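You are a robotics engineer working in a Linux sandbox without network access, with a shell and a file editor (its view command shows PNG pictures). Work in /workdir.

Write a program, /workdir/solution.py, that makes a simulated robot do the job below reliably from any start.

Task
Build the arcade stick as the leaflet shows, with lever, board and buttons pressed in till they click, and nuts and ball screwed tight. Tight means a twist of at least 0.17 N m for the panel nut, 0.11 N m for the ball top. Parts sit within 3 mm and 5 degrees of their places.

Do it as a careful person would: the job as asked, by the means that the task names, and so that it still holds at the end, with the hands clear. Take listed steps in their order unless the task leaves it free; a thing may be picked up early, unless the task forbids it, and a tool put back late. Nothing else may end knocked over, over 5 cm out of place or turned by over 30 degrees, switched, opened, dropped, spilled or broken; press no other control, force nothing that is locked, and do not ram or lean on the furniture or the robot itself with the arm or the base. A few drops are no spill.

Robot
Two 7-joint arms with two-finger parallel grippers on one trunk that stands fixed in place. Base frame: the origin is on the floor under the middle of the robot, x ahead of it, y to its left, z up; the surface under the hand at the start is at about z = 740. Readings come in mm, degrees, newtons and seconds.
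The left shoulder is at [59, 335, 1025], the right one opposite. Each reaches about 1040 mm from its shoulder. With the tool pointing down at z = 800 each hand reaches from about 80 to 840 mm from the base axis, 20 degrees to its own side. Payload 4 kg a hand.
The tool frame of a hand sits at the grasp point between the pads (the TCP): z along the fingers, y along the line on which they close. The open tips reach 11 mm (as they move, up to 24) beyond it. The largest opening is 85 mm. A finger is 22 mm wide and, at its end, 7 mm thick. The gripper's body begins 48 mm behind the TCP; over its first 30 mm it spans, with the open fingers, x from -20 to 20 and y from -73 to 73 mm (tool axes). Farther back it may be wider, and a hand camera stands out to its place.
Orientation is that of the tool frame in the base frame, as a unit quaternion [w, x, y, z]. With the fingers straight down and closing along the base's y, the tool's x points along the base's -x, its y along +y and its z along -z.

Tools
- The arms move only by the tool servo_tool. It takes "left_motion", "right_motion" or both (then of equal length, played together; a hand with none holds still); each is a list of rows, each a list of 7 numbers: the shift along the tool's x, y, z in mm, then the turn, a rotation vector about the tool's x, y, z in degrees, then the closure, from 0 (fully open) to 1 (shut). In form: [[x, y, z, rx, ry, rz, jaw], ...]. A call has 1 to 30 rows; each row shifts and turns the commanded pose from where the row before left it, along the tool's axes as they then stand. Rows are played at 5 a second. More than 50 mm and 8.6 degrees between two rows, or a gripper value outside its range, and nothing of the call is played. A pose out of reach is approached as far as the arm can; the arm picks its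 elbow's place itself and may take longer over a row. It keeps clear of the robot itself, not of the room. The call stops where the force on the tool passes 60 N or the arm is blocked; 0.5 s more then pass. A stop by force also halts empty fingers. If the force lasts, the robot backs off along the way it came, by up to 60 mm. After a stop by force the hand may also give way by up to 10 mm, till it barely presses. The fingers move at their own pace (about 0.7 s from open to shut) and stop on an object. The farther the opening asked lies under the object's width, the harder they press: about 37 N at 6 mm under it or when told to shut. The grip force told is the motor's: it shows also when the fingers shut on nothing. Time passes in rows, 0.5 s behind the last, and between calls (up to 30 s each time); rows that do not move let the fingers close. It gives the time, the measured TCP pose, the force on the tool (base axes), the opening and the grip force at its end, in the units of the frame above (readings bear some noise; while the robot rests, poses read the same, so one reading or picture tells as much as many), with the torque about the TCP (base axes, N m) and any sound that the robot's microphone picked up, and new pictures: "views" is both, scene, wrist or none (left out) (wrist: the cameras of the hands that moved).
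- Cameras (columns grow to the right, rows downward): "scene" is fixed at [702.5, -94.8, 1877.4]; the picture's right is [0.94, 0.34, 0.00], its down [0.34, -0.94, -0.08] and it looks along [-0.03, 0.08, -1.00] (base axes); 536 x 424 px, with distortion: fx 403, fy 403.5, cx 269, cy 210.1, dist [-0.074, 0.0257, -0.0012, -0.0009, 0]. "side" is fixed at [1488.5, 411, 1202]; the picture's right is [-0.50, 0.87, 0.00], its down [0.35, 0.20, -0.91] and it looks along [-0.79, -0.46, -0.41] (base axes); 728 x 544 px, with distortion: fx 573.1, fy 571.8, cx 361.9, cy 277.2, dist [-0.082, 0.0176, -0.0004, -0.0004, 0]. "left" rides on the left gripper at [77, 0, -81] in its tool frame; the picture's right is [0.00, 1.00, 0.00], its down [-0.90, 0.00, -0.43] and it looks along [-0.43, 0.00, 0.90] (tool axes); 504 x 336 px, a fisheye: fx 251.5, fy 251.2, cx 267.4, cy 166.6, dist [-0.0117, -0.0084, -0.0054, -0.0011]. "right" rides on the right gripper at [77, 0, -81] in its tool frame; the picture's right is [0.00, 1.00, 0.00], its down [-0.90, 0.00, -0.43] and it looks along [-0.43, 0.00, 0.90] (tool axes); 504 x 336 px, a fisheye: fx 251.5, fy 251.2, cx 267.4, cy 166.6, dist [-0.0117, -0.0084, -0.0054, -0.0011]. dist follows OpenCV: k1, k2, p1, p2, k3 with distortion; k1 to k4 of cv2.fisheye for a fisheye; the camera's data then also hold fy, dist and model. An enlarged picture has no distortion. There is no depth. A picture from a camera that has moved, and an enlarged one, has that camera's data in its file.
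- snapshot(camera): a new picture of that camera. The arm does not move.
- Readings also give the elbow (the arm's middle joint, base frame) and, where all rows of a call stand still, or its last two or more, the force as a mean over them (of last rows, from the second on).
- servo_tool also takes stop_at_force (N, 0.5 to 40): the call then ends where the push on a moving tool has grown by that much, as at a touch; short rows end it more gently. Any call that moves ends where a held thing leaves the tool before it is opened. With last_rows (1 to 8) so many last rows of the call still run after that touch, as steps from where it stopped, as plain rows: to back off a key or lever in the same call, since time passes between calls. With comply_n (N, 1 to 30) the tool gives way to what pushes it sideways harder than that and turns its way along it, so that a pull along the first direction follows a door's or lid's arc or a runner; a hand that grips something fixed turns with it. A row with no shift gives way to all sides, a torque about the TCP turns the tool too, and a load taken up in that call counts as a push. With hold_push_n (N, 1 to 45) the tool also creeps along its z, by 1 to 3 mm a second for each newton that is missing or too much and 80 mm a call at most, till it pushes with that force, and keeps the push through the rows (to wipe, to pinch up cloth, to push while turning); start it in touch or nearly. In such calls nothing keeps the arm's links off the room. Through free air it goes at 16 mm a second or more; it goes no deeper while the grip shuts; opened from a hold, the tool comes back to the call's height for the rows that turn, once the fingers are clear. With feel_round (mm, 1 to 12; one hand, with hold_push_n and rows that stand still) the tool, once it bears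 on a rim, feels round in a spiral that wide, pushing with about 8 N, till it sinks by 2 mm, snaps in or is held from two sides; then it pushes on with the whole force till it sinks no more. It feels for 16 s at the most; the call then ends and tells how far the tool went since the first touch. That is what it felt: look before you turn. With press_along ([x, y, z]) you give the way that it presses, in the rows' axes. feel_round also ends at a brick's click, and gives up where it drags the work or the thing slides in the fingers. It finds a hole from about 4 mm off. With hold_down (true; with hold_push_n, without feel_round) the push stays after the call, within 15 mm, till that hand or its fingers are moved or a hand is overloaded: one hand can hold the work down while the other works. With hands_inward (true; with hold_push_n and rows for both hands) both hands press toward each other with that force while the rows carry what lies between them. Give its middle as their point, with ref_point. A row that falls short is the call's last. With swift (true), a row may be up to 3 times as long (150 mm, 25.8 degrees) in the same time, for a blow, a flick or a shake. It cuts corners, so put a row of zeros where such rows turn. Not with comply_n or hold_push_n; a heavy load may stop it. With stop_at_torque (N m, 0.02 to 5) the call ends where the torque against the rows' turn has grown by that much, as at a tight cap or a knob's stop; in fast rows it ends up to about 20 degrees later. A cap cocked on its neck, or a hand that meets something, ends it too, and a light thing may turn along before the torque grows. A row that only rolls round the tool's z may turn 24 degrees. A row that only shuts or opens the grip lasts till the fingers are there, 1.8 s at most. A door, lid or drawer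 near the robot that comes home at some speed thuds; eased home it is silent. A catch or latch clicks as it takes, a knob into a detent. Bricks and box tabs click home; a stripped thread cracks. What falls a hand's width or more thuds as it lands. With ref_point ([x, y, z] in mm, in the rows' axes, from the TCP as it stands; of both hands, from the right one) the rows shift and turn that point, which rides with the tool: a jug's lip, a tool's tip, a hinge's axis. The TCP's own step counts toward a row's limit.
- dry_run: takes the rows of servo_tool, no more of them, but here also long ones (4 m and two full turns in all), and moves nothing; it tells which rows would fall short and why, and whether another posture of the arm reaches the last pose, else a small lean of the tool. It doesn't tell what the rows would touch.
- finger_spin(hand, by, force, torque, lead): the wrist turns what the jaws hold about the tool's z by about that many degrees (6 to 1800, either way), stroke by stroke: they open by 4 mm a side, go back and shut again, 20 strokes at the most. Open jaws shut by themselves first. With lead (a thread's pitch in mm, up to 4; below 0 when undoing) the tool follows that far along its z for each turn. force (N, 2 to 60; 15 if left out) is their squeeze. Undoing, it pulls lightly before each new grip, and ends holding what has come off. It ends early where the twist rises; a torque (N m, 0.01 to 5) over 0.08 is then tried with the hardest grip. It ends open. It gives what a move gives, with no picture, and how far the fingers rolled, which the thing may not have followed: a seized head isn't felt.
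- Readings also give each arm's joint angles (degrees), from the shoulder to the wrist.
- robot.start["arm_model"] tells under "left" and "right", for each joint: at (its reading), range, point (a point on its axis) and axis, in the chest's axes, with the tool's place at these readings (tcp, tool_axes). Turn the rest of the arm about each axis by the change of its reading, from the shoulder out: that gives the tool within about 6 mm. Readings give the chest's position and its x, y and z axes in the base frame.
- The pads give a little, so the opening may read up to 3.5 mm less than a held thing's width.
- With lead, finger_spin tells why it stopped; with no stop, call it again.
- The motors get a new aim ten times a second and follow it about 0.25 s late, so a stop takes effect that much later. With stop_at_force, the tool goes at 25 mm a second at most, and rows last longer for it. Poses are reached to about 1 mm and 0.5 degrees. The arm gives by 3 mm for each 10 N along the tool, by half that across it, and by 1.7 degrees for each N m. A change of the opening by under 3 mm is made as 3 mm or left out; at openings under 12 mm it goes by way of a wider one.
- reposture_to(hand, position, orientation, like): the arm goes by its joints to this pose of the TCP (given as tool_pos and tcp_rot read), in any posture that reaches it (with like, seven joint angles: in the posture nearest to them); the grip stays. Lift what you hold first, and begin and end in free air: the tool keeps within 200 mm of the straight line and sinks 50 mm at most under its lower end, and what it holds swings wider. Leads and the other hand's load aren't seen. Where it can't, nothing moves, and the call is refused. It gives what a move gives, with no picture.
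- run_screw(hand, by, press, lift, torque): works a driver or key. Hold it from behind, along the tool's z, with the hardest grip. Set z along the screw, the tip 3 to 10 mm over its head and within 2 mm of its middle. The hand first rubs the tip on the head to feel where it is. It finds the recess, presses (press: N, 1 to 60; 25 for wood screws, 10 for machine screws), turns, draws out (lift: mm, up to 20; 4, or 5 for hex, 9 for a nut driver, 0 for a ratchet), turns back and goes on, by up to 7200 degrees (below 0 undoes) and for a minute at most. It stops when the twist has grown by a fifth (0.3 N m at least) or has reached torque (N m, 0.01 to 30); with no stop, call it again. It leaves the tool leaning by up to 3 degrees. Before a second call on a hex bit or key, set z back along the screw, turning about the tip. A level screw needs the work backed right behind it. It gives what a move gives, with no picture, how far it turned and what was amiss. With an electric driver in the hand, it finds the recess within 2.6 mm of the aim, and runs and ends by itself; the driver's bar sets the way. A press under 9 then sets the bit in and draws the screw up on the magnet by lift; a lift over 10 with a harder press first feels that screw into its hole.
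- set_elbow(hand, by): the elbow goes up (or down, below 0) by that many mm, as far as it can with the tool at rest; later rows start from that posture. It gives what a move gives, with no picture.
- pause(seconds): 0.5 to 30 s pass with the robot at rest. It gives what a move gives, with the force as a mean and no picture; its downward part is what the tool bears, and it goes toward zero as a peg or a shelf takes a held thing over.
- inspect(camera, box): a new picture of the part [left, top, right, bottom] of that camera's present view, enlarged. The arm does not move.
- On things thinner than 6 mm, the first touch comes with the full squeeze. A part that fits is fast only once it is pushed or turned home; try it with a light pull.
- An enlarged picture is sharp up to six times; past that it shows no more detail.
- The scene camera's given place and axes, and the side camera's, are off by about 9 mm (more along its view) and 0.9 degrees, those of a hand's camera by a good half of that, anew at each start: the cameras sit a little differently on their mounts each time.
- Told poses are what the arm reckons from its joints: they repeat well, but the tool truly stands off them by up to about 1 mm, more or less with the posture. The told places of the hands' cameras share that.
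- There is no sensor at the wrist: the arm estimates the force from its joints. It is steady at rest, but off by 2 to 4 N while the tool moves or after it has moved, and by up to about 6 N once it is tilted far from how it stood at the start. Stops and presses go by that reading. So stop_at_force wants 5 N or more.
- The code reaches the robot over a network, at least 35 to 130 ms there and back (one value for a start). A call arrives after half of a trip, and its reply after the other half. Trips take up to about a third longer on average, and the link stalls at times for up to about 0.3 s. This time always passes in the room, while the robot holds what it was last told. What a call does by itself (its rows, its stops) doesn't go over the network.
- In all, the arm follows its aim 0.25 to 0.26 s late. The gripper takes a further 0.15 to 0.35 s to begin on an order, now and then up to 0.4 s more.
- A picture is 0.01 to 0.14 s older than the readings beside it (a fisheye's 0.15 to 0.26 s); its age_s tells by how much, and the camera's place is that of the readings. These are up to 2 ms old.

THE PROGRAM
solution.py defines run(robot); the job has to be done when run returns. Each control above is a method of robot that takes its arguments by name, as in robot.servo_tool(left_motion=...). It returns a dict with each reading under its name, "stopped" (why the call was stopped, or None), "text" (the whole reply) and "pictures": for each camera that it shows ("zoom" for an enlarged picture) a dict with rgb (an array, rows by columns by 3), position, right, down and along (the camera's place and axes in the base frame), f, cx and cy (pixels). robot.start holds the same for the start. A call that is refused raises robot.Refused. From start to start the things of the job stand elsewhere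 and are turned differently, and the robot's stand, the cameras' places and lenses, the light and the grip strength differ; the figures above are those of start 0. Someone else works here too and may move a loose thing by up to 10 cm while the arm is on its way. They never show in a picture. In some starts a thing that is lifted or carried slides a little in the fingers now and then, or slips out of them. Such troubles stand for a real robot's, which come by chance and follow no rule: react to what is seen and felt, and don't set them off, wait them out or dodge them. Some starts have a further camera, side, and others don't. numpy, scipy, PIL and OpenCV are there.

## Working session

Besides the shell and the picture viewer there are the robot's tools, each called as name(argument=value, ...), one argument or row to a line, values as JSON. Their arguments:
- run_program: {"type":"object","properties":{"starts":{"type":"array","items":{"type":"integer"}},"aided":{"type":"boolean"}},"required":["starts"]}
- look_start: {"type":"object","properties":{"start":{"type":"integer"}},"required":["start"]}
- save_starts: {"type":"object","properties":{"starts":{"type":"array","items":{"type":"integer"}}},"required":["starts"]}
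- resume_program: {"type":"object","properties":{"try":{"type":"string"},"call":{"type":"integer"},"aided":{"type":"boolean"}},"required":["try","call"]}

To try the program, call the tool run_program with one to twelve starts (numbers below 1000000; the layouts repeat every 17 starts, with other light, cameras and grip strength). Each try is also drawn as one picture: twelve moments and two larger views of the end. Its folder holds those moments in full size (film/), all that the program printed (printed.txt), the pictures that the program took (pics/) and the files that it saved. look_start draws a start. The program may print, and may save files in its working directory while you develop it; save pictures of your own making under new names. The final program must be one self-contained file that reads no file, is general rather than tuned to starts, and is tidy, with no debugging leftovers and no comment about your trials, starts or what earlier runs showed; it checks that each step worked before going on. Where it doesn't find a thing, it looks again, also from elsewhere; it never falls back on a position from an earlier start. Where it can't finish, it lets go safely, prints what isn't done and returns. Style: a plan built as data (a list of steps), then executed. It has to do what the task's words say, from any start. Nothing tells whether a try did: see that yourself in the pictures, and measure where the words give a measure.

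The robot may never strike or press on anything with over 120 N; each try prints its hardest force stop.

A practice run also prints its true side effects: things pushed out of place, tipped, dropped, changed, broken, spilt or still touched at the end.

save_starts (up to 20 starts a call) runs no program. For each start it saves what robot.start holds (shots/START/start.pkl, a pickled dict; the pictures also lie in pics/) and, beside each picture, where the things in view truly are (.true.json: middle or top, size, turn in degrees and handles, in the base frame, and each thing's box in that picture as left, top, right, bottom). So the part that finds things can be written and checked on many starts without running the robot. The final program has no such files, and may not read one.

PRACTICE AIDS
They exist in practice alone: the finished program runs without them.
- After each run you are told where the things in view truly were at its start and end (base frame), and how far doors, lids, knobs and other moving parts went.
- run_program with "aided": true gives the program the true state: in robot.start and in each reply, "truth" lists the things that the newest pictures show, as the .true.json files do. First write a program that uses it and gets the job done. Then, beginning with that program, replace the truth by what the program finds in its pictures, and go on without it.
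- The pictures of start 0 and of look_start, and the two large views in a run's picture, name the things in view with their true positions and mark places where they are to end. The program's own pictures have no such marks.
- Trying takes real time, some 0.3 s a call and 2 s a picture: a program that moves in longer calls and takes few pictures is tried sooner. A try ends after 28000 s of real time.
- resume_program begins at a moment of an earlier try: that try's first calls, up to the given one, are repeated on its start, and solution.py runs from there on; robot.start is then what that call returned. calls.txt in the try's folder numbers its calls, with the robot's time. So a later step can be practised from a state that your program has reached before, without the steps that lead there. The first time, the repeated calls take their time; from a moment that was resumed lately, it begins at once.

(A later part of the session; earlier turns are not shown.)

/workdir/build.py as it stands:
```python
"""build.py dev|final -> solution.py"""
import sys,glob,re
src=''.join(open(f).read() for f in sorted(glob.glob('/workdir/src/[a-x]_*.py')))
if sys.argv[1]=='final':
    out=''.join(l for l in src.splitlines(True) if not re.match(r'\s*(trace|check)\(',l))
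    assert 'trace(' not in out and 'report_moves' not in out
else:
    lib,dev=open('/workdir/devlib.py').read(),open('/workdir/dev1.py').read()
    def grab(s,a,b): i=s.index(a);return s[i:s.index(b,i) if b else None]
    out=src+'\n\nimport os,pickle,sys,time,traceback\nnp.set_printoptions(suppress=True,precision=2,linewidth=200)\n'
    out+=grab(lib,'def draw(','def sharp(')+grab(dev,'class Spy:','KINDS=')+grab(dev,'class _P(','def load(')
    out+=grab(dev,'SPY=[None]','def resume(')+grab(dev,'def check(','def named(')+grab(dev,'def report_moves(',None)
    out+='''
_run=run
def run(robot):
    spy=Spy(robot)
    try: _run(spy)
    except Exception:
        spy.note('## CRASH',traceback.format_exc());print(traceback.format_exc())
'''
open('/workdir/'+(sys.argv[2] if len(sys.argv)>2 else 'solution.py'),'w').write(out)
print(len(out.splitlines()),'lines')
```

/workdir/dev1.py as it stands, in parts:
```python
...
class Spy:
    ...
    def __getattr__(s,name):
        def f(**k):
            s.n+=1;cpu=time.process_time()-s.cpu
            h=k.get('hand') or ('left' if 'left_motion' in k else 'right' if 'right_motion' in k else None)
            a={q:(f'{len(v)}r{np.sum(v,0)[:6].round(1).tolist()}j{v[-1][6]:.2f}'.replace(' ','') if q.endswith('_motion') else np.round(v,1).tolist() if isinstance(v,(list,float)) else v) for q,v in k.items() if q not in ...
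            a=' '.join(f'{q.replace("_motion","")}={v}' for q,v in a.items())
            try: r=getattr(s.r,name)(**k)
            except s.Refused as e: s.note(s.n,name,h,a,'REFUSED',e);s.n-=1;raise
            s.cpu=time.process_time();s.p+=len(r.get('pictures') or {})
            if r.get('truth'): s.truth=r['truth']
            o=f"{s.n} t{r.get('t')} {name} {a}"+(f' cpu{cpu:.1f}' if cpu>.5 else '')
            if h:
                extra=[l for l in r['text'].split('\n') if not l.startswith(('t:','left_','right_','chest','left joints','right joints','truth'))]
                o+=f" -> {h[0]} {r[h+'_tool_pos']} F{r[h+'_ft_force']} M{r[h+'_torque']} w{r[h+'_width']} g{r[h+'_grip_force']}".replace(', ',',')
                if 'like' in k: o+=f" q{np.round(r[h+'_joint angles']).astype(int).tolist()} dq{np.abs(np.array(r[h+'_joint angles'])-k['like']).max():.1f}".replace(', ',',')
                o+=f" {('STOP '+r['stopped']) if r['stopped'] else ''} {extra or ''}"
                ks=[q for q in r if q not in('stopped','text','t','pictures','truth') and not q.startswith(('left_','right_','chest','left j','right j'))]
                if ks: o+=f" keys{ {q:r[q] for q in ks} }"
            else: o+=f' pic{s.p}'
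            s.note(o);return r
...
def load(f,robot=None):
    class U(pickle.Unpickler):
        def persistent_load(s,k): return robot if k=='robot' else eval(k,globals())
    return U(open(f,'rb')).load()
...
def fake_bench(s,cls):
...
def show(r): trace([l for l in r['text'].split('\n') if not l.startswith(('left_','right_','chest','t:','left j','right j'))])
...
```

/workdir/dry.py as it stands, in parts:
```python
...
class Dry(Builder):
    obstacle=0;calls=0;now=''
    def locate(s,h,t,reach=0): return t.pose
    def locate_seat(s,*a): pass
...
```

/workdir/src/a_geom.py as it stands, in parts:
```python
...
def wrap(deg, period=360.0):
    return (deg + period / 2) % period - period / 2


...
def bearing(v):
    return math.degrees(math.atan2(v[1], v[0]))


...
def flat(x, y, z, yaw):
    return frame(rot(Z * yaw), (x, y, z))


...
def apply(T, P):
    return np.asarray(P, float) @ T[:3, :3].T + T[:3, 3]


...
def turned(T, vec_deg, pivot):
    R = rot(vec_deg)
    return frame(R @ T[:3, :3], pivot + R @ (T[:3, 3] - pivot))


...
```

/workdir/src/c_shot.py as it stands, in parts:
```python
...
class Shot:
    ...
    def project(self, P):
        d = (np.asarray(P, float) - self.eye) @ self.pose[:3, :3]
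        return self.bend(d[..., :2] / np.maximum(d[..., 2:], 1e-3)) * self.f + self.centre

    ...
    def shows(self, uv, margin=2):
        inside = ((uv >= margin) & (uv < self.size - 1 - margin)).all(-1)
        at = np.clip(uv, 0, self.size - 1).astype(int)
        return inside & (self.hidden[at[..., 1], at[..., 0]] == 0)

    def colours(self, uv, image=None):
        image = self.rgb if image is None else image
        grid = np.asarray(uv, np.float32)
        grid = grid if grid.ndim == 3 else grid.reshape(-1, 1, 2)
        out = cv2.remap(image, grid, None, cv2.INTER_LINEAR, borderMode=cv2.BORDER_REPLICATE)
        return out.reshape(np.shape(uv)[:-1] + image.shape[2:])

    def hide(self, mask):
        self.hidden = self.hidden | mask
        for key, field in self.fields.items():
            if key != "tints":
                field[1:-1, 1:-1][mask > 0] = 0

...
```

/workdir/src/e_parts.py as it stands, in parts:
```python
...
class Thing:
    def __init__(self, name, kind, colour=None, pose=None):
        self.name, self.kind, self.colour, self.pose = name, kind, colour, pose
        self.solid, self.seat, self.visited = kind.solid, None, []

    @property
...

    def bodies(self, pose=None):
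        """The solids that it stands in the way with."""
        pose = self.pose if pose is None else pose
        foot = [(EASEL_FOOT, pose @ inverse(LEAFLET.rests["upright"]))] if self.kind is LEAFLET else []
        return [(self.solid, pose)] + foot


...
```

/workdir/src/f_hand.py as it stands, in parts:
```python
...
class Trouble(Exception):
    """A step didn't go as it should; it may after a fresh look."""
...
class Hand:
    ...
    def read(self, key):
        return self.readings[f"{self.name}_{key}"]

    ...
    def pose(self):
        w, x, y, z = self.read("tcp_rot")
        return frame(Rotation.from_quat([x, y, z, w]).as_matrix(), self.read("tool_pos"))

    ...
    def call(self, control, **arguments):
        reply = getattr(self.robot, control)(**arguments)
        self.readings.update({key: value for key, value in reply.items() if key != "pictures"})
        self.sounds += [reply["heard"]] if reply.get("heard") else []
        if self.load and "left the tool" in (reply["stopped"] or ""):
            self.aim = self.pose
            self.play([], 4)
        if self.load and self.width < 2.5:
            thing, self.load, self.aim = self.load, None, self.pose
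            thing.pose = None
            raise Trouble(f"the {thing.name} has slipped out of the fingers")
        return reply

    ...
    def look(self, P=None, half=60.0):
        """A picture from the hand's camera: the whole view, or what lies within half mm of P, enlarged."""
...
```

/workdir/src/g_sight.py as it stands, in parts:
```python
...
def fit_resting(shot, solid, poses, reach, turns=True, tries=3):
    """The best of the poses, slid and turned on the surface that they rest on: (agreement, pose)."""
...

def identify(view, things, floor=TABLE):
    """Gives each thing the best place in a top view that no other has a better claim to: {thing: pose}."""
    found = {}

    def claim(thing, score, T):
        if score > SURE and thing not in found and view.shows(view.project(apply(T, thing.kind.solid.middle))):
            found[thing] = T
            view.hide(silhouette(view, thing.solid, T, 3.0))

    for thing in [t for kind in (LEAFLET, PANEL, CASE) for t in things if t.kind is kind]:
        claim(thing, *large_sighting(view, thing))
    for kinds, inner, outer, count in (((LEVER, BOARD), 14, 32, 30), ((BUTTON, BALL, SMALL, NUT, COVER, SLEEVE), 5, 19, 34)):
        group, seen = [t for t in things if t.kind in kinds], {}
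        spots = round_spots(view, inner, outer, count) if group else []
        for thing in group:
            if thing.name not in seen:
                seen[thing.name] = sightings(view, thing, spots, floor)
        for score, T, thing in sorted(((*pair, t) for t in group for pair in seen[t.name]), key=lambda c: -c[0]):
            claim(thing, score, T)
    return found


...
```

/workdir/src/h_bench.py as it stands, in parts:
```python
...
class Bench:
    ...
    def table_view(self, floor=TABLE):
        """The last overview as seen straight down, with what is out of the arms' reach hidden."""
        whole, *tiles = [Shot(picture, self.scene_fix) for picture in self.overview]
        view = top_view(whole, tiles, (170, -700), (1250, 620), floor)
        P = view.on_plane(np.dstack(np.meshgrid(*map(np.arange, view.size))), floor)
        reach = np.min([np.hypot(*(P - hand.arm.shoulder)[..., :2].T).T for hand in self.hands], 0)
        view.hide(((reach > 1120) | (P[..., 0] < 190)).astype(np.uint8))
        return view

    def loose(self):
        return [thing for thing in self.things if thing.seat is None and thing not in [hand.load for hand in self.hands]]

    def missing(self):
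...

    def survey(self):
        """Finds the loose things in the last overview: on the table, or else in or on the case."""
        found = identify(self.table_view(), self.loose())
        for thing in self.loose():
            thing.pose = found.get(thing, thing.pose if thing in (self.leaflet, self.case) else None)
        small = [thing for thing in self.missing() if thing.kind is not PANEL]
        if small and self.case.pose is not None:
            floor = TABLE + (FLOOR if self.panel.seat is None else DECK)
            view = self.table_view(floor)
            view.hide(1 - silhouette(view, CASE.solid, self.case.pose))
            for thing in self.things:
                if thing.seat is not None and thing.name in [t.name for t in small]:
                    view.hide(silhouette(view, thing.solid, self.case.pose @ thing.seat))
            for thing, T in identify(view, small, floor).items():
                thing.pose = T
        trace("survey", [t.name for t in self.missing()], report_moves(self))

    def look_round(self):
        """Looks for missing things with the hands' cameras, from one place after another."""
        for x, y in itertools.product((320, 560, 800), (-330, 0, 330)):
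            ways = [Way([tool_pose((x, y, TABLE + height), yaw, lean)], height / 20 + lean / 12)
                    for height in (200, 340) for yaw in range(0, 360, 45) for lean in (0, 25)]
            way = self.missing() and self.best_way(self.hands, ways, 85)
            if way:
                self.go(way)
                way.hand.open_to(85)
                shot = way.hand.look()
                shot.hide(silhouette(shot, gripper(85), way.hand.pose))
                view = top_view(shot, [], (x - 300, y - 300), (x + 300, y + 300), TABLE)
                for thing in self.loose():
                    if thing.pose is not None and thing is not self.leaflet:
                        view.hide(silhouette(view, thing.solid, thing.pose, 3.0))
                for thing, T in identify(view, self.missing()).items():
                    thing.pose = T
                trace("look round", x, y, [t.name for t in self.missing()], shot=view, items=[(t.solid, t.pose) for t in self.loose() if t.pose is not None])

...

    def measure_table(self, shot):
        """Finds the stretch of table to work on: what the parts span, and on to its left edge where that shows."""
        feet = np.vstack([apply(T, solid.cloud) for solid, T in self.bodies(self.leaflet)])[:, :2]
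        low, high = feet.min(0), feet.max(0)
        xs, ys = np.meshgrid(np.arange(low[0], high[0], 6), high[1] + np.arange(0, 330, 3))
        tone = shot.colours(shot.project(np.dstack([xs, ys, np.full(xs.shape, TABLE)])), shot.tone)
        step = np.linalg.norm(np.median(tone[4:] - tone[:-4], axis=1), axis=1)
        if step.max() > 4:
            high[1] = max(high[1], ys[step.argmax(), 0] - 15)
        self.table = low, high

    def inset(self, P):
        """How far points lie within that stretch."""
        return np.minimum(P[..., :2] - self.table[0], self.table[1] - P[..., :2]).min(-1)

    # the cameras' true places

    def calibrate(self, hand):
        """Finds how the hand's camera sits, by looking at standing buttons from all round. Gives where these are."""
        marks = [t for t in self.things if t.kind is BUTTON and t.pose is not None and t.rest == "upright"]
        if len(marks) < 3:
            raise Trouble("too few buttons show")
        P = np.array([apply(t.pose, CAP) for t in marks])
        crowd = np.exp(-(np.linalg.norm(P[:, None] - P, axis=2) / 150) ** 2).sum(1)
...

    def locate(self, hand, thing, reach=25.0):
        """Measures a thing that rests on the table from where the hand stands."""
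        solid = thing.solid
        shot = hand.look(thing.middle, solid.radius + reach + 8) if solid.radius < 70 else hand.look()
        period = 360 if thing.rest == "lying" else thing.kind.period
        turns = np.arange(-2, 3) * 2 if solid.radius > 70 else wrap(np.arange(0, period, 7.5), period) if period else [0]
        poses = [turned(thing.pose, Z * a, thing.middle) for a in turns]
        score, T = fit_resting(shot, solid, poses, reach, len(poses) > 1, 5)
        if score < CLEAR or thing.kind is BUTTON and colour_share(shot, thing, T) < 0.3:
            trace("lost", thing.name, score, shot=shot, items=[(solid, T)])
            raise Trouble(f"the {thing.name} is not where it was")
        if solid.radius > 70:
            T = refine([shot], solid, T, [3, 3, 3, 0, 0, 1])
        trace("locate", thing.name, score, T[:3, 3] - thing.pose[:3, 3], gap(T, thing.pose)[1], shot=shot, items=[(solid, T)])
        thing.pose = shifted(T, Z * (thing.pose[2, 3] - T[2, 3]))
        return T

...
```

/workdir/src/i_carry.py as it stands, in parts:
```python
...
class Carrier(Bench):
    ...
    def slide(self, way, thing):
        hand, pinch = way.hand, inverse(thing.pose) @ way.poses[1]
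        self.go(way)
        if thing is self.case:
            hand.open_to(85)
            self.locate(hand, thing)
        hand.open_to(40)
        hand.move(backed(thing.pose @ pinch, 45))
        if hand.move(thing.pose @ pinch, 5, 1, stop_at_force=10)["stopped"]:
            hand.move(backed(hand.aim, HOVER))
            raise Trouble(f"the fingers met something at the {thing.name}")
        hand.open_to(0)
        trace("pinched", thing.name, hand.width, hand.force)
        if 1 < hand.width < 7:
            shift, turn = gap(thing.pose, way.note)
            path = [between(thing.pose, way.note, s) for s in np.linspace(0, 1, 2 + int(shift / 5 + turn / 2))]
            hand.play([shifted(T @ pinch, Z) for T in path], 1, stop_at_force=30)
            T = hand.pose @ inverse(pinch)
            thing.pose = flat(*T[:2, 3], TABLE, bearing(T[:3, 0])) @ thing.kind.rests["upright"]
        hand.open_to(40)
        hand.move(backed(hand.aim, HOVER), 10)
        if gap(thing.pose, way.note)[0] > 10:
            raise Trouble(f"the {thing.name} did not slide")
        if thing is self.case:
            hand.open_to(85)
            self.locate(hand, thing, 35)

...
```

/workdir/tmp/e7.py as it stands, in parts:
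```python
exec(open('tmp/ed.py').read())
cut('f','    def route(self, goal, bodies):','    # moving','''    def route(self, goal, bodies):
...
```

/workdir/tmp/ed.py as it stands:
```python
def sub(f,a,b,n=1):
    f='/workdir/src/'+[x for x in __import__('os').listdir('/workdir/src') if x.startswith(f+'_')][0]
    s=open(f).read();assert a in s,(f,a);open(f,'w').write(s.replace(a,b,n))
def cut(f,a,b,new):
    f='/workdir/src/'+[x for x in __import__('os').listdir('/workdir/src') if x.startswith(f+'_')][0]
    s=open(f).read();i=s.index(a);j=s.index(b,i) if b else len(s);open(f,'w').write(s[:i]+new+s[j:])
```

View /workdir/tmp/m.png

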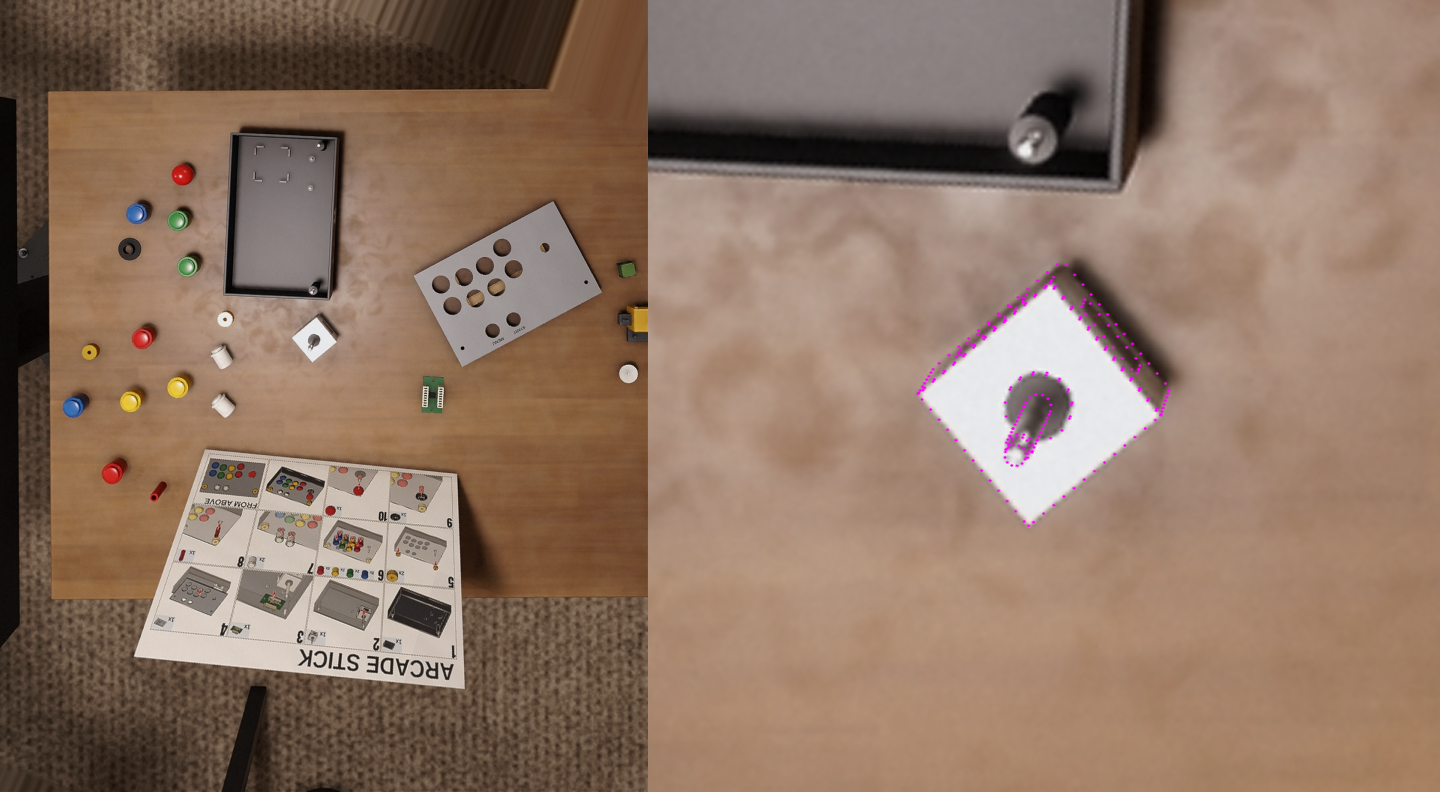

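```bash
cd /workdir && python3 - <<'E'
exec(open('tmp/ed.py').read())
sub('e','''        self.solid, self.seat, self.visited = kind.solid, None, []
''','''        self.solid, self.seat = kind.solid, None
        self.last, self.visited, self.vain = None, [], []
''')
sub('e','''    def bodies(self, pose=None):''','''    def likelihood(self, pose):
        """How much a sighting counts, given where the thing was last and where it was looked for in vain."""
        P = apply(pose, self.kind.solid.middle)
        far = self.last is not None and np.linalg.norm((P - self.last)[:2]) > 150
        return 0.75 ** far * 0.7 ** sum(np.linalg.norm(P - Q) < 15 for Q in self.vain)

    def bodies(self, pose=None):''')
sub('g','''        for score, T, thing in sorted(((*pair, t) for t in group for pair in seen[t.name]), key=lambda c: -c[0]):
            claim(thing, score, T)''','''        claims = [(thing, score, T) for thing in group for score, T in seen[thing.name]]
        for thing, score, T in sorted(claims, key=lambda c: -c[1] * c[0].likelihood(c[2])):
            claim(thing, score, T)''')
sub('f','''            thing.pose = None
''','''            thing.pose, thing.last = None, self.pose[:3, 3]
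''')
sub('h','''        found = identify(self.table_view(), self.loose())
''','''        for thing in self.loose():
            thing.last = thing.last if thing.pose is None else thing.middle
        found = identify(self.table_view(), self.loose())
''')
sub('h','''        view.hide(((reach > 1120) | (P[..., 0] < 190)).astype(np.uint8))
''','''        view.hide(((reach > 1120) | (P[..., 0] < 190)).astype(np.uint8))
        view.floor = None if self.table is None else self.inset
''') if 0 else None
sub('g','''def identify(view, things, floor=TABLE):
    """Gives each thing the best place in a top view that no other has a better claim to: {thing: pose}."""
    found = {}

    def claim(thing, score, T):
        if score > SURE and thing not in found and view.shows(view.project(apply(T, thing.kind.solid.middle))):
''','''def identify(view, things, possible, floor=TABLE):
    """Gives each thing the best possible place in a top view that no other has a better claim to: {thing: pose}."""
    found = {}

    def claim(thing, score, T):
        P = apply(T, thing.kind.solid.middle)
        if score > SURE and thing not in found and view.shows(view.project(P)) and (thing.kind is LEAFLET or possible(P)):
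''')
sub('h','identify(self.table_view(), self.loose())','identify(self.table_view(), self.loose(), self.on_table)')
sub('h','identify(view, small, floor)','identify(view, small, self.on_table, floor)')
sub('h','identify(view, self.missing())','identify(view, self.missing(), self.on_table)')
cut('h','    def measure_table(',"    # the cameras' true places",'''    def measure_table(self, shot):
        """Finds the stretch of table to work on: what the parts span, and on to its near and side edges where they show."""
        feet = np.vstack([apply(T, solid.cloud) for solid, T in self.bodies(self.leaflet)])[:, :2]
        span = np.array([feet.min(0), feet.max(0)])
        self.table = span.copy()
        for axis, end, out in ((0, 0, -1), (1, 0, -1), (1, 1, 1)):
            P = np.full((110, 100, 3), TABLE)
            P[..., axis] = span[end, axis] + out * np.arange(-6, 324, 3)[:, None]
            P[..., 1 - axis] = np.linspace(*span[:, 1 - axis], 100)
            tone = shot.colours(shot.project(P), shot.tone)
            step = np.linalg.norm(np.median(tone[4:] - tone[:-4], axis=1), axis=1)
            if step.max() > 4:
                self.table[end, axis] = P[max(2, np.argmax(step > 4)), 0, axis]

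    def inset(self, P):
        """How far points lie within that stretch."""
        return np.minimum(P[..., :2] - self.table[0], self.table[1] - P[..., :2]).min(-1)

    def on_table(self, P):
        return self.table is None or P[0] > self.table[0, 0] - 15 and self.inset(P) > -120

''')
cut('h','    def locate(self','        score, T = fit_resting(shot, solid, poses, reach','''    def locate(self, hand, thing, reach=25.0, pivot=None):
        """Measures a thing that rests on the table from where the hand stands. It may have swung far round a pivot."""
        solid = thing.solid
        shot = hand.look(thing.middle, solid.radius + reach + 8) if solid.radius < 70 else hand.look()
        period = 360 if thing.rest == "lying" else thing.kind.period
        turns = np.arange(-2, 3) * 2 if solid.radius > 70 else wrap(np.arange(0, period, 7.5), period) if period else [0]
        poses = [turned(thing.pose, Z * a, thing.middle) for a in turns]
        if pivot is not None:
            poses = [turned(thing.pose, Z * a, pivot) for a in range(-30, 31, 2)]
''')
sub('h','''            raise Trouble(f"the {thing.name} is not where it was")''','''            thing.vain.append(thing.middle)
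            raise Trouble(f"the {thing.name} is not where it was")''')
sub('i','self.locate(hand, thing, 35)','self.locate(hand, thing, 20, (thing.pose @ pinch)[:3, 3])')
E
cat > tmp/edges2.py <<'E'
exec(open('/workdir/dev1.py').read())
for s in range(17):
    b=fake_bench(s,Builder)
    feet=np.vstack([apply(T,so.cloud) for so,T in b.bodies(b.leaflet)])
    print(s,b.table.ravel().round(),feet.min(0)[:2].round(),feet.max(0)[:2].round(),'width',(b.table[1,1]-b.table[0,1]).round())
b=load('runs/041_start41/s1.pkl');shot,items=load('runs/041_start41/v004.pkl')
T0=items[0][1];print(T0[:3,3],bearing(T0[:3,0]))
piv=np.array([543.7,207.3,796]);nom=flat(626,211,740,90)
t=time.time();s,T=fit_resting(shot,CASE.solid,[turned(nom,Z*a,piv) for a in range(-30,31,2)],20,True,5);print(s,T[:3,3],bearing(T[:3,0]),time.time()-t)
E
python3 tmp/edges2.py
```

```text
0 [ 230. -455. 1118.  354.] [ 230. -341.] [1118.  282.] width 809.0
1 [ 212. -387. 1113.  438.] [ 221. -264.] [1113.  330.] width 825.0
2 [ 211. -188. 1123.  543.] [ 244. -188.] [1123.  441.] width 731.0
3 [ 214. -450. 1115.  364.] [ 238. -309.] [1115.  253.] width 814.0
4 [ 216. -299. 1121.  438.] [ 240. -221.] [1121.  387.] width 737.0
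5 [ 229. -481. 1108.  354.] [ 250. -217.] [1108.  267.] width 835.0
6 [ 205. -196. 1103.  399.] [ 232. -151.] [1103.  318.] width 595.0
7 [ 216. -182. 1108.  390.] [ 234. -170.] [1108.  258.] width 572.0
8 [ 229. -144. 1120.  470.] [ 232. -144.] [1120.  290.] width 614.0
9 [ 219. -356. 1110.  461.] [ 219. -254.] [1110.  341.] width 817.0
10 [ 206. -546. 1112.  360.] [ 233. -339.] [1112.  243.] width 906.0
11 [ 262. -196. 1168.  449.] [ 262. -196.] [1168.  365.] width 645.0
12 [ 228. -393. 1123.  288.] [ 237. -393.] [1123.  243.] width 682.0
13 [ 212. -482. 1128.  365.] [ 245. -218.] [1128.  260.] width 847.0
14 [ 209. -312. 1128.  410.] [ 236. -312.] [1128.  290.] width 722.0
15 [ 208. -197. 1124.  453.] [ 244. -197.] [1124.  282.] width 650.0
16 [ 227. -395. 1113.  296.] [ 233. -395.] [1113.  251.] width 691.0
[627.93 182.5  740.  ] 79.21018816353715
0.7448465799536237 [622.52 181.19 740.  ] 71.02607849594821 1.1763596534729004
```

```bash
cd /workdir && python3 - <<'E'
exec(open('tmp/ed.py').read())
sub('h','((0, 0, -1), (1, 0, -1), (1, 1, 1))','((0, 0, -1), (1, 1, 1))')
sub('h','on to its near and side edges where they show','on to its near and left edges where they show')
s=open('dry.py').read().replace("def locate(s,h,t,reach=0)","def locate(s,h,t,*a)");open('dry.py','w').write(s)
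s=open('dev1.py').read().replace("if q not in('hand','orientation','like')}","if q not in('hand','orientation','like')};like=np.round(k.get('like',[])).tolist()").replace("'REFUSED',e)","'REFUSED',e,like)");open('dev1.py','w').write(s)
E
export OMP_NUM_THREADS=1 OPENBLAS_NUM_THREADS=1; time python3 dry.py "range(68)" | grep -v " ok "; python3 build.py dev
```

```text
    WARN fit the lever left {'arm hits'} put
17 FAILED at fit the board cpu4 calls66 yellow slide:case lever
    TROUBLE fit the board no arm can get at the board
28 FAILED at fit the lever cpu4 calls19 slide:case
    TROUBLE fit the lever no arm can get at the lever
31 FAILED at fit the lever cpu5 calls32 blue slide:case
    TROUBLE fit the lever no arm can get at the lever
34 FAILED at fit the board cpu7 calls126 small yellow nut small slide:case lever lever
    TROUBLE fit the board no arm can get at the board
43 FAILED at fit the lever cpu5 calls31 red slide:case
    TROUBLE fit the lever no arm can get at the lever
45 FAILED at fit the lever cpu5 calls39 small slide:case
    TROUBLE fit the lever no arm can get at the lever
51 FAILED at fit the board cpu6 calls131 small yellow small slide:case lever lever
    TROUBLE fit the board no arm can get at the board
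65 FAILED at fit the lever cpu5 calls37 blue slide:case
    TROUBLE fit the lever no arm can get at the lever
66 FAILED at fit the board cpu8 calls135 red small green blue slide:case lever lever
    TROUBLE fit the board no arm can get at the board
2109 lines
real	6m44.087s
user	13m7.093s
sys	0m3.765s
```

```bash
cd /workdir && python3 build.py dev && python3 -c "import solution" && ls runs | tail -3
```

```text
2109 lines
042_start34
043_start34
044_start34
```

run_program(
  starts=[34,35,41,45],
)

```text
start 34: the program ran to its end; ended at 1557 s after 729 calls; force stops 0; side effects: none; picture: runs/045_start34/film.png
truly, at the start (base frame, mm): arcade stick case middle [716.0, 86.0, 773.0], turned 82.0 degrees; top panel middle [988.0, 0.0, 754.0], turned -180.0 degrees; shaft sleeve middle [503.0, 50.0, 760.0], turned -108.0 degrees; dust cover middle [311.0, -90.0, 746.0], turned 42.0 degrees; lever unit middle [810.0, -151.0, 766.0], turned 115.0 degrees; encoder board middle [1046.0, -307.0, 746.0], turned 132.0 degrees; arcade button middle [361.0, -230.0, 757.0], turned 89.0 degrees; arcade button middle [555.0, 111.0, 757.0], turned 160.0 degrees; arcade button middle [362.0, -16.0, 757.0], turned 12.0 degrees; arcade button middle [247.0, -71.0, 757.0], turned -68.0 degrees; arcade button middle [348.0, 265.0, 757.0], turned -119.0 degrees; arcade button middle [261.0, 159.0, 757.0], turned -170.0 degrees; arcade button middle [417.0, 77.0, 757.0], turned -134.0 degrees; arcade button middle [464.0, -130.0, 757.0], turned -101.0 degrees; small button middle [495.0, 138.0, 753.0], turned 71.0 degrees; small button middle [573.0, 22.0, 753.0], turned 77.0 degrees
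truly, at the end (base frame, mm): arcade stick case middle [611.0, 191.0, 773.0], turned 94.0 degrees; top panel middle [611.0, 191.0, 792.0], turned 94.0 degrees; shaft sleeve middle [503.0, 50.0, 760.0], turned -108.0 degrees; dust cover middle [311.0, -90.0, 746.0], turned 42.0 degrees; lever unit middle [641.0, 111.0, 792.0], turned -176.0 degrees; encoder board middle [574.0, 118.0, 760.0], turned 94.0 degrees; arcade button middle [669.0, 175.0, 785.0], turned -176.0 degrees; arcade button middle [629.0, 172.0, 785.0], turned 104.0 degrees; arcade button middle [653.0, 213.0, 785.0], turned 103.0 degrees; arcade button middle [613.0, 210.0, 785.0], turned 87.0 degrees; arcade button middle [611.0, 249.0, 785.0], turned -58.0 degrees; arcade button middle [651.0, 252.0, 785.0], turned -105.0 degrees; arcade button middle [655.0, 291.0, 785.0], turned -132.0 degrees; arcade button middle [615.0, 289.0, 785.0], turned -130.0 degrees; small button middle [495.0, 138.0, 753.0], turned 71.0 degrees; small button middle [490.0, -47.0, 753.0], turned -2.0 degrees
fit the green button: the fingers missed the green button
fit the small button: no arm can get at the small button
fit the small button: no arm can get at the small button
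fit the small button: no arm can get at the small button
fit the small button: no arm can get at the small button
fit the small button: no arm can get at the small button
fit the small button: no arm can get at the small button
Stopped at 'fit the small button': it went wrong 6 times. Not done: fit the small button, fit the small button, fit the sleeve, fit the dust cover, fit the ball, put the leaflet back.

start 35: the program ran to its end; ended at 678 s after 364 calls; force stops 0; side effects: none; picture: runs/045_start35/film.png
truly, at the start (base frame, mm): arcade stick case middle [670.0, 95.0, 773.0], turned 180.0 degrees; top panel middle [964.0, 155.0, 754.0], turned -163.0 degrees; shaft sleeve middle [228.0, 108.0, 760.0], turned -24.0 degrees; dust cover middle [567.0, 303.0, 746.0], turned -116.0 degrees; lever unit middle [965.0, -228.0, 766.0], turned -14.0 degrees; encoder board middle [754.0, -62.0, 746.0], turned 43.0 degrees; arcade button middle [444.0, 313.0, 757.0], turned 88.0 degrees; arcade button middle [443.0, -62.0, 757.0], turned 68.0 degrees; arcade button middle [385.0, 138.0, 757.0], turned 80.0 degrees; arcade button middle [466.0, 82.0, 757.0], turned -145.0 degrees; arcade button middle [376.0, 254.0, 757.0], turned 67.0 degrees; arcade button middle [613.0, -86.0, 757.0], turned 97.0 degrees; arcade button middle [239.0, -41.0, 757.0], turned 171.0 degrees; arcade button middle [307.0, 27.0, 757.0], turned 31.0 degrees; small button middle [371.0, -13.0, 753.0], turned -159.0 degrees; small button middle [574.0, -38.0, 753.0], turned -180.0 degrees
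truly, at the end (base frame, mm): arcade stick case middle [579.0, 155.0, 773.0], turned -175.0 degrees; top panel middle [964.0, 155.0, 754.0], turned -163.0 degrees; shaft sleeve middle [228.0, 108.0, 760.0], turned -24.0 degrees; dust cover middle [567.0, 303.0, 746.0], turned -116.0 degrees; lever unit middle [659.0, 186.0, 792.0], turned 5.0 degrees; encoder board middle [653.0, 108.0, 761.0], turned 5.0 degrees; arcade button middle [444.0, 313.0, 757.0], turned 88.0 degrees; arcade button middle [443.0, -62.0, 757.0], turned 68.0 degrees; arcade button middle [385.0, 138.0, 757.0], turned 80.0 degrees; arcade button middle [358.0, -178.0, 757.0], turned -145.0 degrees; arcade button middle [376.0, 254.0, 757.0], turned 67.0 degrees; arcade button middle [613.0, -86.0, 757.0], turned 97.0 degrees; arcade button middle [239.0, -41.0, 757.0], turned 171.0 degrees; arcade button middle [307.0, 27.0, 757.0], turned 31.0 degrees; small button middle [371.0, -13.0, 753.0], turned -159.0 degrees; small button middle [574.0, -38.0, 753.0], turned -180.0 degrees
Stopped at 'fit the board': the board does not click. Not done: fit the board, fit the panel, fit the nut, fit the nut, fit the red button, fit the red button, fit the yellow button, fit the yellow button, fit the green button, fit the green button, fit the blue button, fit the blue button, fit the small button, fit the small button, fit the sleeve, fit the dust cover, fit the ball, put the leaflet back.

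start 41: the program ran to its end; ended at 683 s after 357 calls; force stops 0; side effects: none; picture: runs/045_start41/film.png
truly, at the start (base frame, mm): arcade stick case middle [686.0, 71.0, 773.0], turned 0.0 degrees; top panel middle [974.0, 102.0, 754.0], turned 177.0 degrees; shaft sleeve middle [708.0, -49.0, 760.0], turned -48.0 degrees; dust cover middle [295.0, -122.0, 746.0], turned 97.0 degrees; lever unit middle [995.0, -142.0, 766.0], turned -3.0 degrees; encoder board middle [824.0, -82.0, 746.0], turned -150.0 degrees; arcade button middle [409.0, 183.0, 757.0], turned -93.0 degrees; arcade button middle [507.0, -15.0, 757.0], turned 98.0 degrees; arcade button middle [331.0, 223.0, 757.0], turned -18.0 degrees; arcade button middle [615.0, -97.0, 757.0], turned -104.0 degrees; arcade button middle [306.0, 18.0, 757.0], turned 72.0 degrees; arcade button middle [391.0, -153.0, 757.0], turned -94.0 degrees; arcade button middle [410.0, -57.0, 757.0], turned 94.0 degrees; arcade button middle [474.0, 139.0, 757.0], turned 0.0 degrees; small button middle [372.0, 59.0, 753.0], turned -108.0 degrees; small button middle [506.0, -70.0, 753.0], turned 92.0 degrees
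truly, at the end (base frame, mm): arcade stick case middle [618.0, 178.0, 773.0], turned 72.0 degrees; top panel middle [617.0, 178.0, 792.0], turned 72.0 degrees; shaft sleeve middle [708.0, -49.0, 760.0], turned -48.0 degrees; dust cover middle [295.0, -122.0, 746.0], turned 97.0 degrees; lever unit middle [616.0, 92.0, 792.0], turned 72.0 degrees; encoder board middle [556.0, 124.0, 760.0], turned -107.0 degrees; arcade button middle [409.0, 183.0, 757.0], turned -93.0 degrees; arcade button middle [507.0, -15.0, 757.0], turned 98.0 degrees; arcade button middle [331.0, 223.0, 757.0], turned -18.0 degrees; arcade button middle [615.0, -97.0, 757.0], turned -104.0 degrees; arcade button middle [306.0, 18.0, 757.0], turned 72.0 degrees; arcade button middle [391.0, -153.0, 757.0], turned -94.0 degrees; arcade button middle [410.0, -57.0, 757.0], turned 94.0 degrees; arcade button middle [474.0, 139.0, 757.0], turned 0.0 degrees; small button middle [372.0, 59.0, 753.0], turned -108.0 degrees; small button middle [506.0, -70.0, 753.0], turned 92.0 degrees
fit the panel: the panel does not sit in its place
fit the panel: the case is not where it was
fit the panel: the case is not where it was
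fit the panel: the case is not where it was
fit the panel: the case is not where it was
fit the panel: the case is not where it was
Stopped at 'fit the panel': it went wrong 6 times. Not done: fit the panel, fit the nut, fit the nut, fit the red button, fit the red button, fit the yellow button, fit the yellow button, fit the green button, fit the green button, fit the blue button, fit the blue button, fit the small button, fit the small button, fit the sleeve, fit the dust cover, fit the ball, put the leaflet back.

start 45: the program ran to its end; ended at 1902 s after 897 calls; force stops 0; side effects: none; picture: runs/045_start45/film.png
truly, at the start (base frame, mm): arcade stick case middle [708.0, 97.0, 773.0], turned -77.0 degrees; top panel middle [1013.0, 148.0, 754.0], turned -152.0 degrees; shaft sleeve middle [439.0, -188.0, 760.0], turned -68.0 degrees; dust cover middle [387.0, 206.0, 746.0], turned -82.0 degrees; lever unit middle [1028.0, -59.0, 766.0], turned -163.0 degrees; encoder board middle [890.0, -39.0, 746.0], turned 87.0 degrees; arcade button middle [367.0, -156.0, 757.0], turned 178.0 degrees; arcade button middle [417.0, 64.0, 757.0], turned -13.0 degrees; arcade button middle [397.0, -39.0, 757.0], turned 117.0 degrees; arcade button middle [656.0, 348.0, 757.0], turned 162.0 degrees; arcade button middle [476.0, 255.0, 757.0], turned 5.0 degrees; arcade button middle [491.0, 180.0, 757.0], turned 150.0 degrees; arcade button middle [304.0, -47.0, 757.0], turned -93.0 degrees; arcade button middle [409.0, 267.0, 757.0], turned 10.0 degrees; small button middle [543.0, -51.0, 753.0], turned -46.0 degrees; small button middle [542.0, 30.0, 753.0], turned -61.0 degrees
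truly, at the end (base frame, mm): arcade stick case middle [648.0, 263.0, 773.0], turned -93.0 degrees; top panel middle [648.0, 264.0, 792.0], turned -93.0 degrees; shaft sleeve middle [628.0, 347.0, 806.0], turned 26.0 degrees; dust cover middle [628.0, 347.0, 800.0], turned -12.0 degrees; lever unit middle [628.0, 347.0, 793.0], turned -93.0 degrees; encoder board middle [693.0, 331.0, 760.0], turned 87.0 degrees; arcade button middle [632.0, 285.0, 785.0], turned -35.0 degrees; arcade button middle [592.0, 287.0, 785.0], turned 41.0 degrees; arcade button middle [643.0, 245.0, 785.0], turned 84.0 degrees; arcade button middle [603.0, 247.0, 785.0], turned -139.0 degrees; arcade button middle [601.0, 209.0, 785.0], turned -30.0 degrees; arcade button middle [641.0, 206.0, 785.0], turned 175.0 degrees; arcade button middle [632.0, 168.0, 785.0], turned -95.0 degrees; arcade button middle [592.0, 170.0, 785.0], turned 6.0 degrees; small button middle [701.0, 203.0, 785.0], turned -67.0 degrees; small button middle [703.0, 242.0, 785.0], turned 113.0 degrees
fit the lever: the lever has slipped out of the fingers
fit the nut: the nut has slipped out of the fingers
fit the small button: the small button has slipped out of the fingers
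Stopped at 'fit the ball': a catch has come loose. Not done: fit the ball, put the leaflet back.
```

```bash
cd /workdir && cat > f.sh <<'E'
#!/bin/bash
sed -E "s/ keys\{.*//; s/servo_tool /S /; s/reposture_to position=/R /; s/stop_at_force/saf/; s/(left|right)=//; s/\.0([],])/\1/g; s/ dq[0-9.]+//; s/\(left hand\)|\(right hand\)//; s/STOP stopped (in row [0-9]+)?[^[]*the force on the tool changed.*/STOPF \1/" | cut -c1-${1:-190}
E
chmod +x f.sh; r=runs/045_start; grep "^##" ${r}34/log.txt | grep -v -E "checkpoint|^## (load|seat|touch|locate case|down)" | cut -c1-150 | sed -n '4,200p' | awk 'NR<32 || /green|TROUBLE|small|survey/'
```

```text
## survey []  small button>135@[571, 23, 753]l
## case ('left', array([-100., 120.]), np.float64(14.999999999999998)) ['ball', 'small button', 'red button']
## stage ball left 35 [ 0. 0. -1.] [ 0. 0. -1.] [324.99 89.99 757.3 ]
## locate ball 0.88 [1.65 2.45 0. ] 0.00 v001
## took ball 34.00 35
## stage small button left 39.12 [ 0. 0. -1.] [-0. -0. -1.] [481.53 -59.67 751.59]
## locate small button 0.47 [13.27 32.27 0. ] 167.77 v003
## stage small button left 33.00 [ 0. 0. -1.] [-0. 0. -1.] [498.47 -30.33 751.59]
## locate small button 0.45 [ 0.11 -0.11 0. ] 0.28 v004
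## took small button 35.20 33.00
## stage red button left 34 [ 0. 0. -1.] [ 0. 0. -1.] [ 280. -180. 740.]
## locate red button 0.83 [0.67 0.49 0. ] 0.00 v006
## took red button 33.60 34
## pinched case 4.00 [-2.6 1.3 -0.1]
## stage lever right 32.50 [ 0.19 0.09 -0.98] [ 0.18 0.1 -0.98] [423.  218.11 766. ]
## locate lever 0.74 [3.95 0.93 0. ] 1.26 v010
## took lever 32.00 32.50
## stage lever right 52 [-0.23 0.41 -0.88] [ 0.  0.88 -0.47] [445. 240. 740.]
## locate lever 0.76 [1.25 1.76 0. ] 0.34 v012
## took lever 52.00 52
## locate lever 0.79 [ 0.87 -0.34 0. ] 0.07 v014
## took lever 52.00 52
## pressed [-3.3 1.4 30.5] [ 1.23 -0.35 0.2 ] ['snap']
## pinched leaflet 2.80 [-0.7 -3.4 1.1]
## stage board right 48.08 [ 0.84 -0.04 -0.54] [ 0.59 0.59 -0.54] [445. 180. 740.]
## locate board 0.87 [6.66 2.3 0. ] 0.22 v018
## took board 48.00 48.08
## locate board 0.86 [ 1.5 -0.14 0. ] 0.32 v020
## took board 34.00 34
## pressed [-4.6 1.7 34.6] [-0.1 -0.14 -0.19] ['snap']
## locate panel 0.95 [5.92 3.93 0.88] 0.29 v025
## locate green button 0.85 [-1.25 0.28 0. ] 0.00 v052
## took green button 0.00 34
## TROUBLE fit the green button the fingers missed the green button
## survey []  leaflet>50@[620, -349, 873]u case>145@[614, 189, 773]u ball>220@[327, 90, 757]u small button>102@[492, -41, 753]l green button>96@[256, 
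## locate green button 0.87 [-1.12 -0.97 0. ] 0.00 v053
## took green button 33.60 34
## stage green button right 34 [ 0. 0. -1.] [ 0. 0. -1.] [400. -60. 740.]
## locate green button 0.85 [-2.71 0.76 0. ] 0.00 v057
## took green button 33.20 34
## locate green button 0.87 [ 2.53 -0.11 0. ] 0.00 v059
## took green button 33.60 34
## TROUBLE fit the small button no arm can get at the small button
## survey [] 
## TROUBLE fit the small button no arm can get at the small button
## survey [] 
## TROUBLE fit the small button no arm can get at the small button
## survey [] 
## TROUBLE fit the small button no arm can get at the small button
## survey [] 
## TROUBLE fit the small button no arm can get at the small button
## survey [] 
## TROUBLE fit the small button no arm can get at the small button
```

```bash
cd /workdir && r=runs/045_start; sed -n '/checkpoint s3/,$p' ${r}35/log.txt | sed -n '/load board/,$p' | tail -42 | ./f.sh; grep "^##" ${r}41/log.txt | sed -n '/checkpoint s4/,$p' | head -20 | cut -c1-170
```

```text
## touch [ 0.03 -0.52 -2.39]
329 t613.8 S 6r[0.3,-0.5,5,0,0,0]j0.79 -> l [650,114.4,783.3] F[0,-1.9,0.9] M[0.29,-0.05,0.39] w18.4 g0.1  ['stops so far: 1']
330 t615.6 S 6r[0.2,0,5,0,0,0]j0.79 -> l [650.4,114.2,781.7] F[-3.6,-0.7,7] M[0.18,-0.12,0.24] w18.4 g0.1  ['stops so far: 1']
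331 t617.4 S 6r[-0.8,-0.5,5,0,0,0]j0.79 -> l [650.5,114.4,781.5] F[-4.7,0,13.2] M[0.03,0.05,0.19] w18.0 g0.0  ['stops so far: 1']
332 t619.3 S 6r[-1.1,-0.6,5,0,0,0]j0.79 -> l [650.5,114.4,781.4] F[-5.5,0.8,19.5] M[-0.08,0.09,0.16] w18.0 g0.0  ['stops so far: 1']
333 t621.1 S 6r[-1.3,-0.8,5,0,0,0]j0.79 -> l [650.4,114.7,781.3] F[-5.4,0.4,25.3] M[-0.22,0.09,0.17] w18.4 g0.0  ['stops so far: 1']
334 t622.9 S 6r[-1.3,-0.5,5,0,0,0]j0.79 -> l [650.4,114.7,781.2] F[-5.8,0.9,32.3] M[-0.38,0.12,0.09] w18.4 g0.2  ['stops so far: 1']
335 t624.5 S 5r[-1.3,-0.7,4.8,0,0,0]j0.79 -> l [650.3,114.6,781.2] F[-6.3,1.6,38.6] M[-0.5,0.16,0.08] w18.4 g0.1  ['stops so far: 1']
336 t626.1 S 5r[-1.4,-0.9,2.9,0,0,0]j0.79 -> l [650.3,114.7,781.1] F[-7.1,1.5,42.5] M[-0.58,0.19,0.09] w18.4 g0.1  ['stops so far: 1']
337 t627.5 S 4r[-1.6,-0.9,1.7,0,0,0]j0.79 -> l [650.2,114.9,781] F[-4.5,0.1,42.8] M[-0.55,0.21,0.11] w18.4 g0.5  ['stops so far: 1']
338 t628.9 S 4r[-0.9,-0.3,1.6,0,0,0]j0.79 -> l [650.2,114.9,781] F[-4.5,0.9,45.3] M[-0.59,0.21,0.1] w18.4 g0.1  ['stops so far: 1']
339 t630.3 S 4r[-0.9,-0.5,1.5,0,0,0]j0.79 -> l [650.1,115,781] F[-2.9,0.7,47.6] M[-0.64,0.2,0.11] w18.7 g0.4  ['stops so far: 1']
## pressed [-1.6 3.6 49.4] [ 0.23 1.08 -9.59] []
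340 t633.9 S 15r[0,0,0,0,0,0]j0.79 hold_push_n=45 -> l [650.1,115,781] F[-1.5,0,44.7] M[-0.59,0.17,0.16] w18.7 g0.9  ['stops so far: 1']
## leaned [-0.2 2.9 46.5] [ 0.23 1.08 -9.59] []
341 t636.5 S 10r[0,0,0,0,0,0]j0.79 hold_push_n=1 -> l [640,118.3,783.4] F[3.5,-4.8,2.1] M[0.47,0.23,0.05] w18.7 g0.8  ['stops so far: 1']
342 t638.1 S 5r[9.5,5.2,-17.2,0.1,0.1,-0.1]j0.79 -> l [649.4,115.2,799] F[0.3,-3.8,0] M[0.52,0.29,0.2] w18.4 g0.0  ['stops so far: 1']
343 t638.9 S 1r[-0,0,3.1,0,0,0]j0.79 -> l [649.4,115.3,796.7] F[0.6,-3.6,1.5] M[0.39,0.18,0.19] w18.4 g0.0  ['stops so far: 1']
344 t639.7 S 1r[0,0,0,0,0,0]j0.79 -> l [649.4,115.3,796.8] F[0.5,-3.6,1.4] M[0.4,0.16,0.19] w18.4 g0.1  ['stops so far: 1']
345 t641.0 S 3r[0,0,0,0,0,-0]j0.79 -> l [649.4,115.3,796.7] F[0.6,-3.6,1.5] M[0.4,0.17,0.19] w18.4 g0.1  ['stops so far: 1']
346 t642.4 S 4r[-0,0,8.9,0,0,0]j0.79 saf=7 -> l [649.3,115.4,786.9] F[-0.9,-2.9,1.7] M[0.26,0.08,0.15] w18.4 g0.0  ['stops so far: 1']
## touch [-0.57 1.48 -3.69]
347 t644.2 S 6r[-0.2,0.6,5,0,0,0]j0.79 -> l [648.6,114.9,782.2] F[0.5,-1.7,2.5] M[0.28,0.23,0.15] w18.4 g0.0  ['stops so far: 1']
348 t646.0 S 6r[0.6,0.1,5,0,0,0]j0.79 -> l [649.1,114,782.3] F[-4.4,-0.8,8.9] M[0.14,0.15,0.13] w18.4 g0.0  ['stops so far: 1']
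349 t647.8 S 6r[-0.8,-0.7,5,0,0,0]j0.79 -> l [650.6,113.5,782] F[-4.2,0,14.1] M[0.04,0.09,0.15] w18.4 g0.0  ['stops so far: 1']
350 t649.6 S 6r[-1.5,-1.2,5,0,0,0]j0.79 -> l [650.4,114,781.8] F[-3.4,-0.3,20.4] M[-0.13,0.18,0.08] w18.4 g0.0  ['stops so far: 1']
351 t651.4 S 6r[-1.2,-0.9,5,0,0,0]j0.79 -> l [650.5,114.4,781.6] F[-5.7,0.2,27.4] M[-0.28,0.27,0.08] w18.4 g0.0  ['stops so far: 1']
352 t653.2 S 6r[-1.8,-0.9,5,0,0,0]j0.79 -> l [650.4,114.6,781.5] F[-4.4,0.8,32.6] M[-0.56,0.42,0.14] w18.4 g0.7  ['stops so far: 1']
353 t655.0 S 6r[-1.5,-0.9,5,0,0,0]j0.79 -> l [650.3,114.7,781.4] F[-6,1.6,39.4] M[-0.67,0.45,0.13] w18.4 g0.5  ['stops so far: 1']
354 t656.6 S 5r[-1.8,-1.1,3.6,0,0,0]j0.79 -> l [650.3,114.9,781.3] F[-3.3,0.4,43.1] M[-0.67,0.63,0.14] w18.7 g1.3  ['stops so far: 1']
355 t658.2 S 5r[-1.1,-0.6,2.5,0,0,0]j0.79 -> l [650,115.1,781.2] F[-2.5,0.6,46.7] M[-0.75,0.68,0.16] w18.7 g1.6  ['stops so far: 1']
356 t659.6 S 4r[-0.8,-0.5,1.5,0,0,0]j0.79 -> l [650,115.2,781.2] F[-0.7,0.1,47.5] M[-0.77,0.64,0.17] w18.7 g2.4  ['stops so far: 1']
357 t661.1 S 4r[-0.4,-0.3,1.5,0,0,0]j0.79 -> l [650,115.2,781.2] F[-1.9,0.8,50.5] M[-0.82,0.69,0.18] w18.7 g2.3  ['stops so far: 1']
## pressed [-2.5 4.4 49. ] [ 0.13 1.28 -9.39] []
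358 t664.7 S 15r[0,0,0,0,0,0]j0.79 hold_push_n=45 -> l [649.9,115.2,781.2] F[0.1,-0.4,46] M[-0.74,0.62,0.22] w18.7 g2.0  ['stops so far: 1']
## leaned [-0.5 3.2 44.5] [ 0.03 1.28 -9.39] []
359 t667.3 S 10r[0,0,0,0,0,0]j0.79 hold_push_n=1 -> l [639.5,118.4,783.1] F[0.5,-4.3,2.6] M[0.11,-0.22,0.24] w18.7 g1.3  ['stops so far: 1']
360 t668.9 S 5r[10,5.4,-17.4,0.3,-0.4,-0.1]j0.79 -> l [648.2,115.9,798.8] F[-0.2,-2.2,0.2] M[0.33,0.12,0.16] w18.4 g0.2  ['stops so far: 1']
361 t670.7 S 6r[0.2,-0.3,-70,0,0,0]j0.79 -> l [647.9,115.9,869.4] F[-1.2,-3,1.4] M[0.53,-0.24,-0.03] w18.4 g0.1  ['stops so far: 1']
362 t672.9 S 7r[0.2,-0.3,-60.6,0,0,0]j0.78 -> l [648.9,115,930.4] F[-0.4,-2.3,1.3] M[0.24,0.02,0.01] w18.4 g0.0  ['stops so far: 1']
363 t675.5 R [547, 483.7, 1045.1] -> l [546.5,484.4,1045.7] F[-0.5,-2.7,1.7] M[0.45,-0.08,0.28] w18.4 g0.0 q[-17,28,2,69,-1,83,-12]  ['stops so far: 1']
364 t678.0 R [270, 630, 1110] -> l [269.5,629.9,1110.2] F[0.2,-0.7,1.1] M[0.21,0.18,-0.07] w18.4 g0.1 q[-56,7,0,87,0,86,0]  ['stops so far: 1']
## checkpoint s4 227
## locate case 0.71 [-0.01 -3.97 2.09] 0.84 v018
## locate panel 0.80 [-3.67 -1.58 5.43] 0.23 v019
## took panel 9.50 10
## load panel [0.89 0.89 0.89] -2.18 [ 3.28 -0.71 -0.52] [-0.48 -0.16 -0.23] v020
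## down 3.08 [0.07 0.6 ]
## felt 2.76 [0.47 1. ]
## down 2.76 [0.47 1. ]
## felt 2.14 [-3.73 3.4 ]
## down 2.16 [-3.73 3.5 ]
## felt 1.61 [-5.13 1.6 ]
## built panel 0.95 [-5.25 2.14 4.25] [] v021
## built panel 0.39 [ 0.77 -0.34 2.17] [] v022
## TROUBLE fit the panel the panel does not sit in its place
## survey []  case>122@[623, 177, 773]u panel>366@[619, 189, 754]u nut>136@[336, 132, 745]u
## lost case 0.18 v023
## TROUBLE fit the panel the case is not where it was
## survey [] 
## lost case 0.19 v024
## TROUBLE fit the panel the case is not where it was
```

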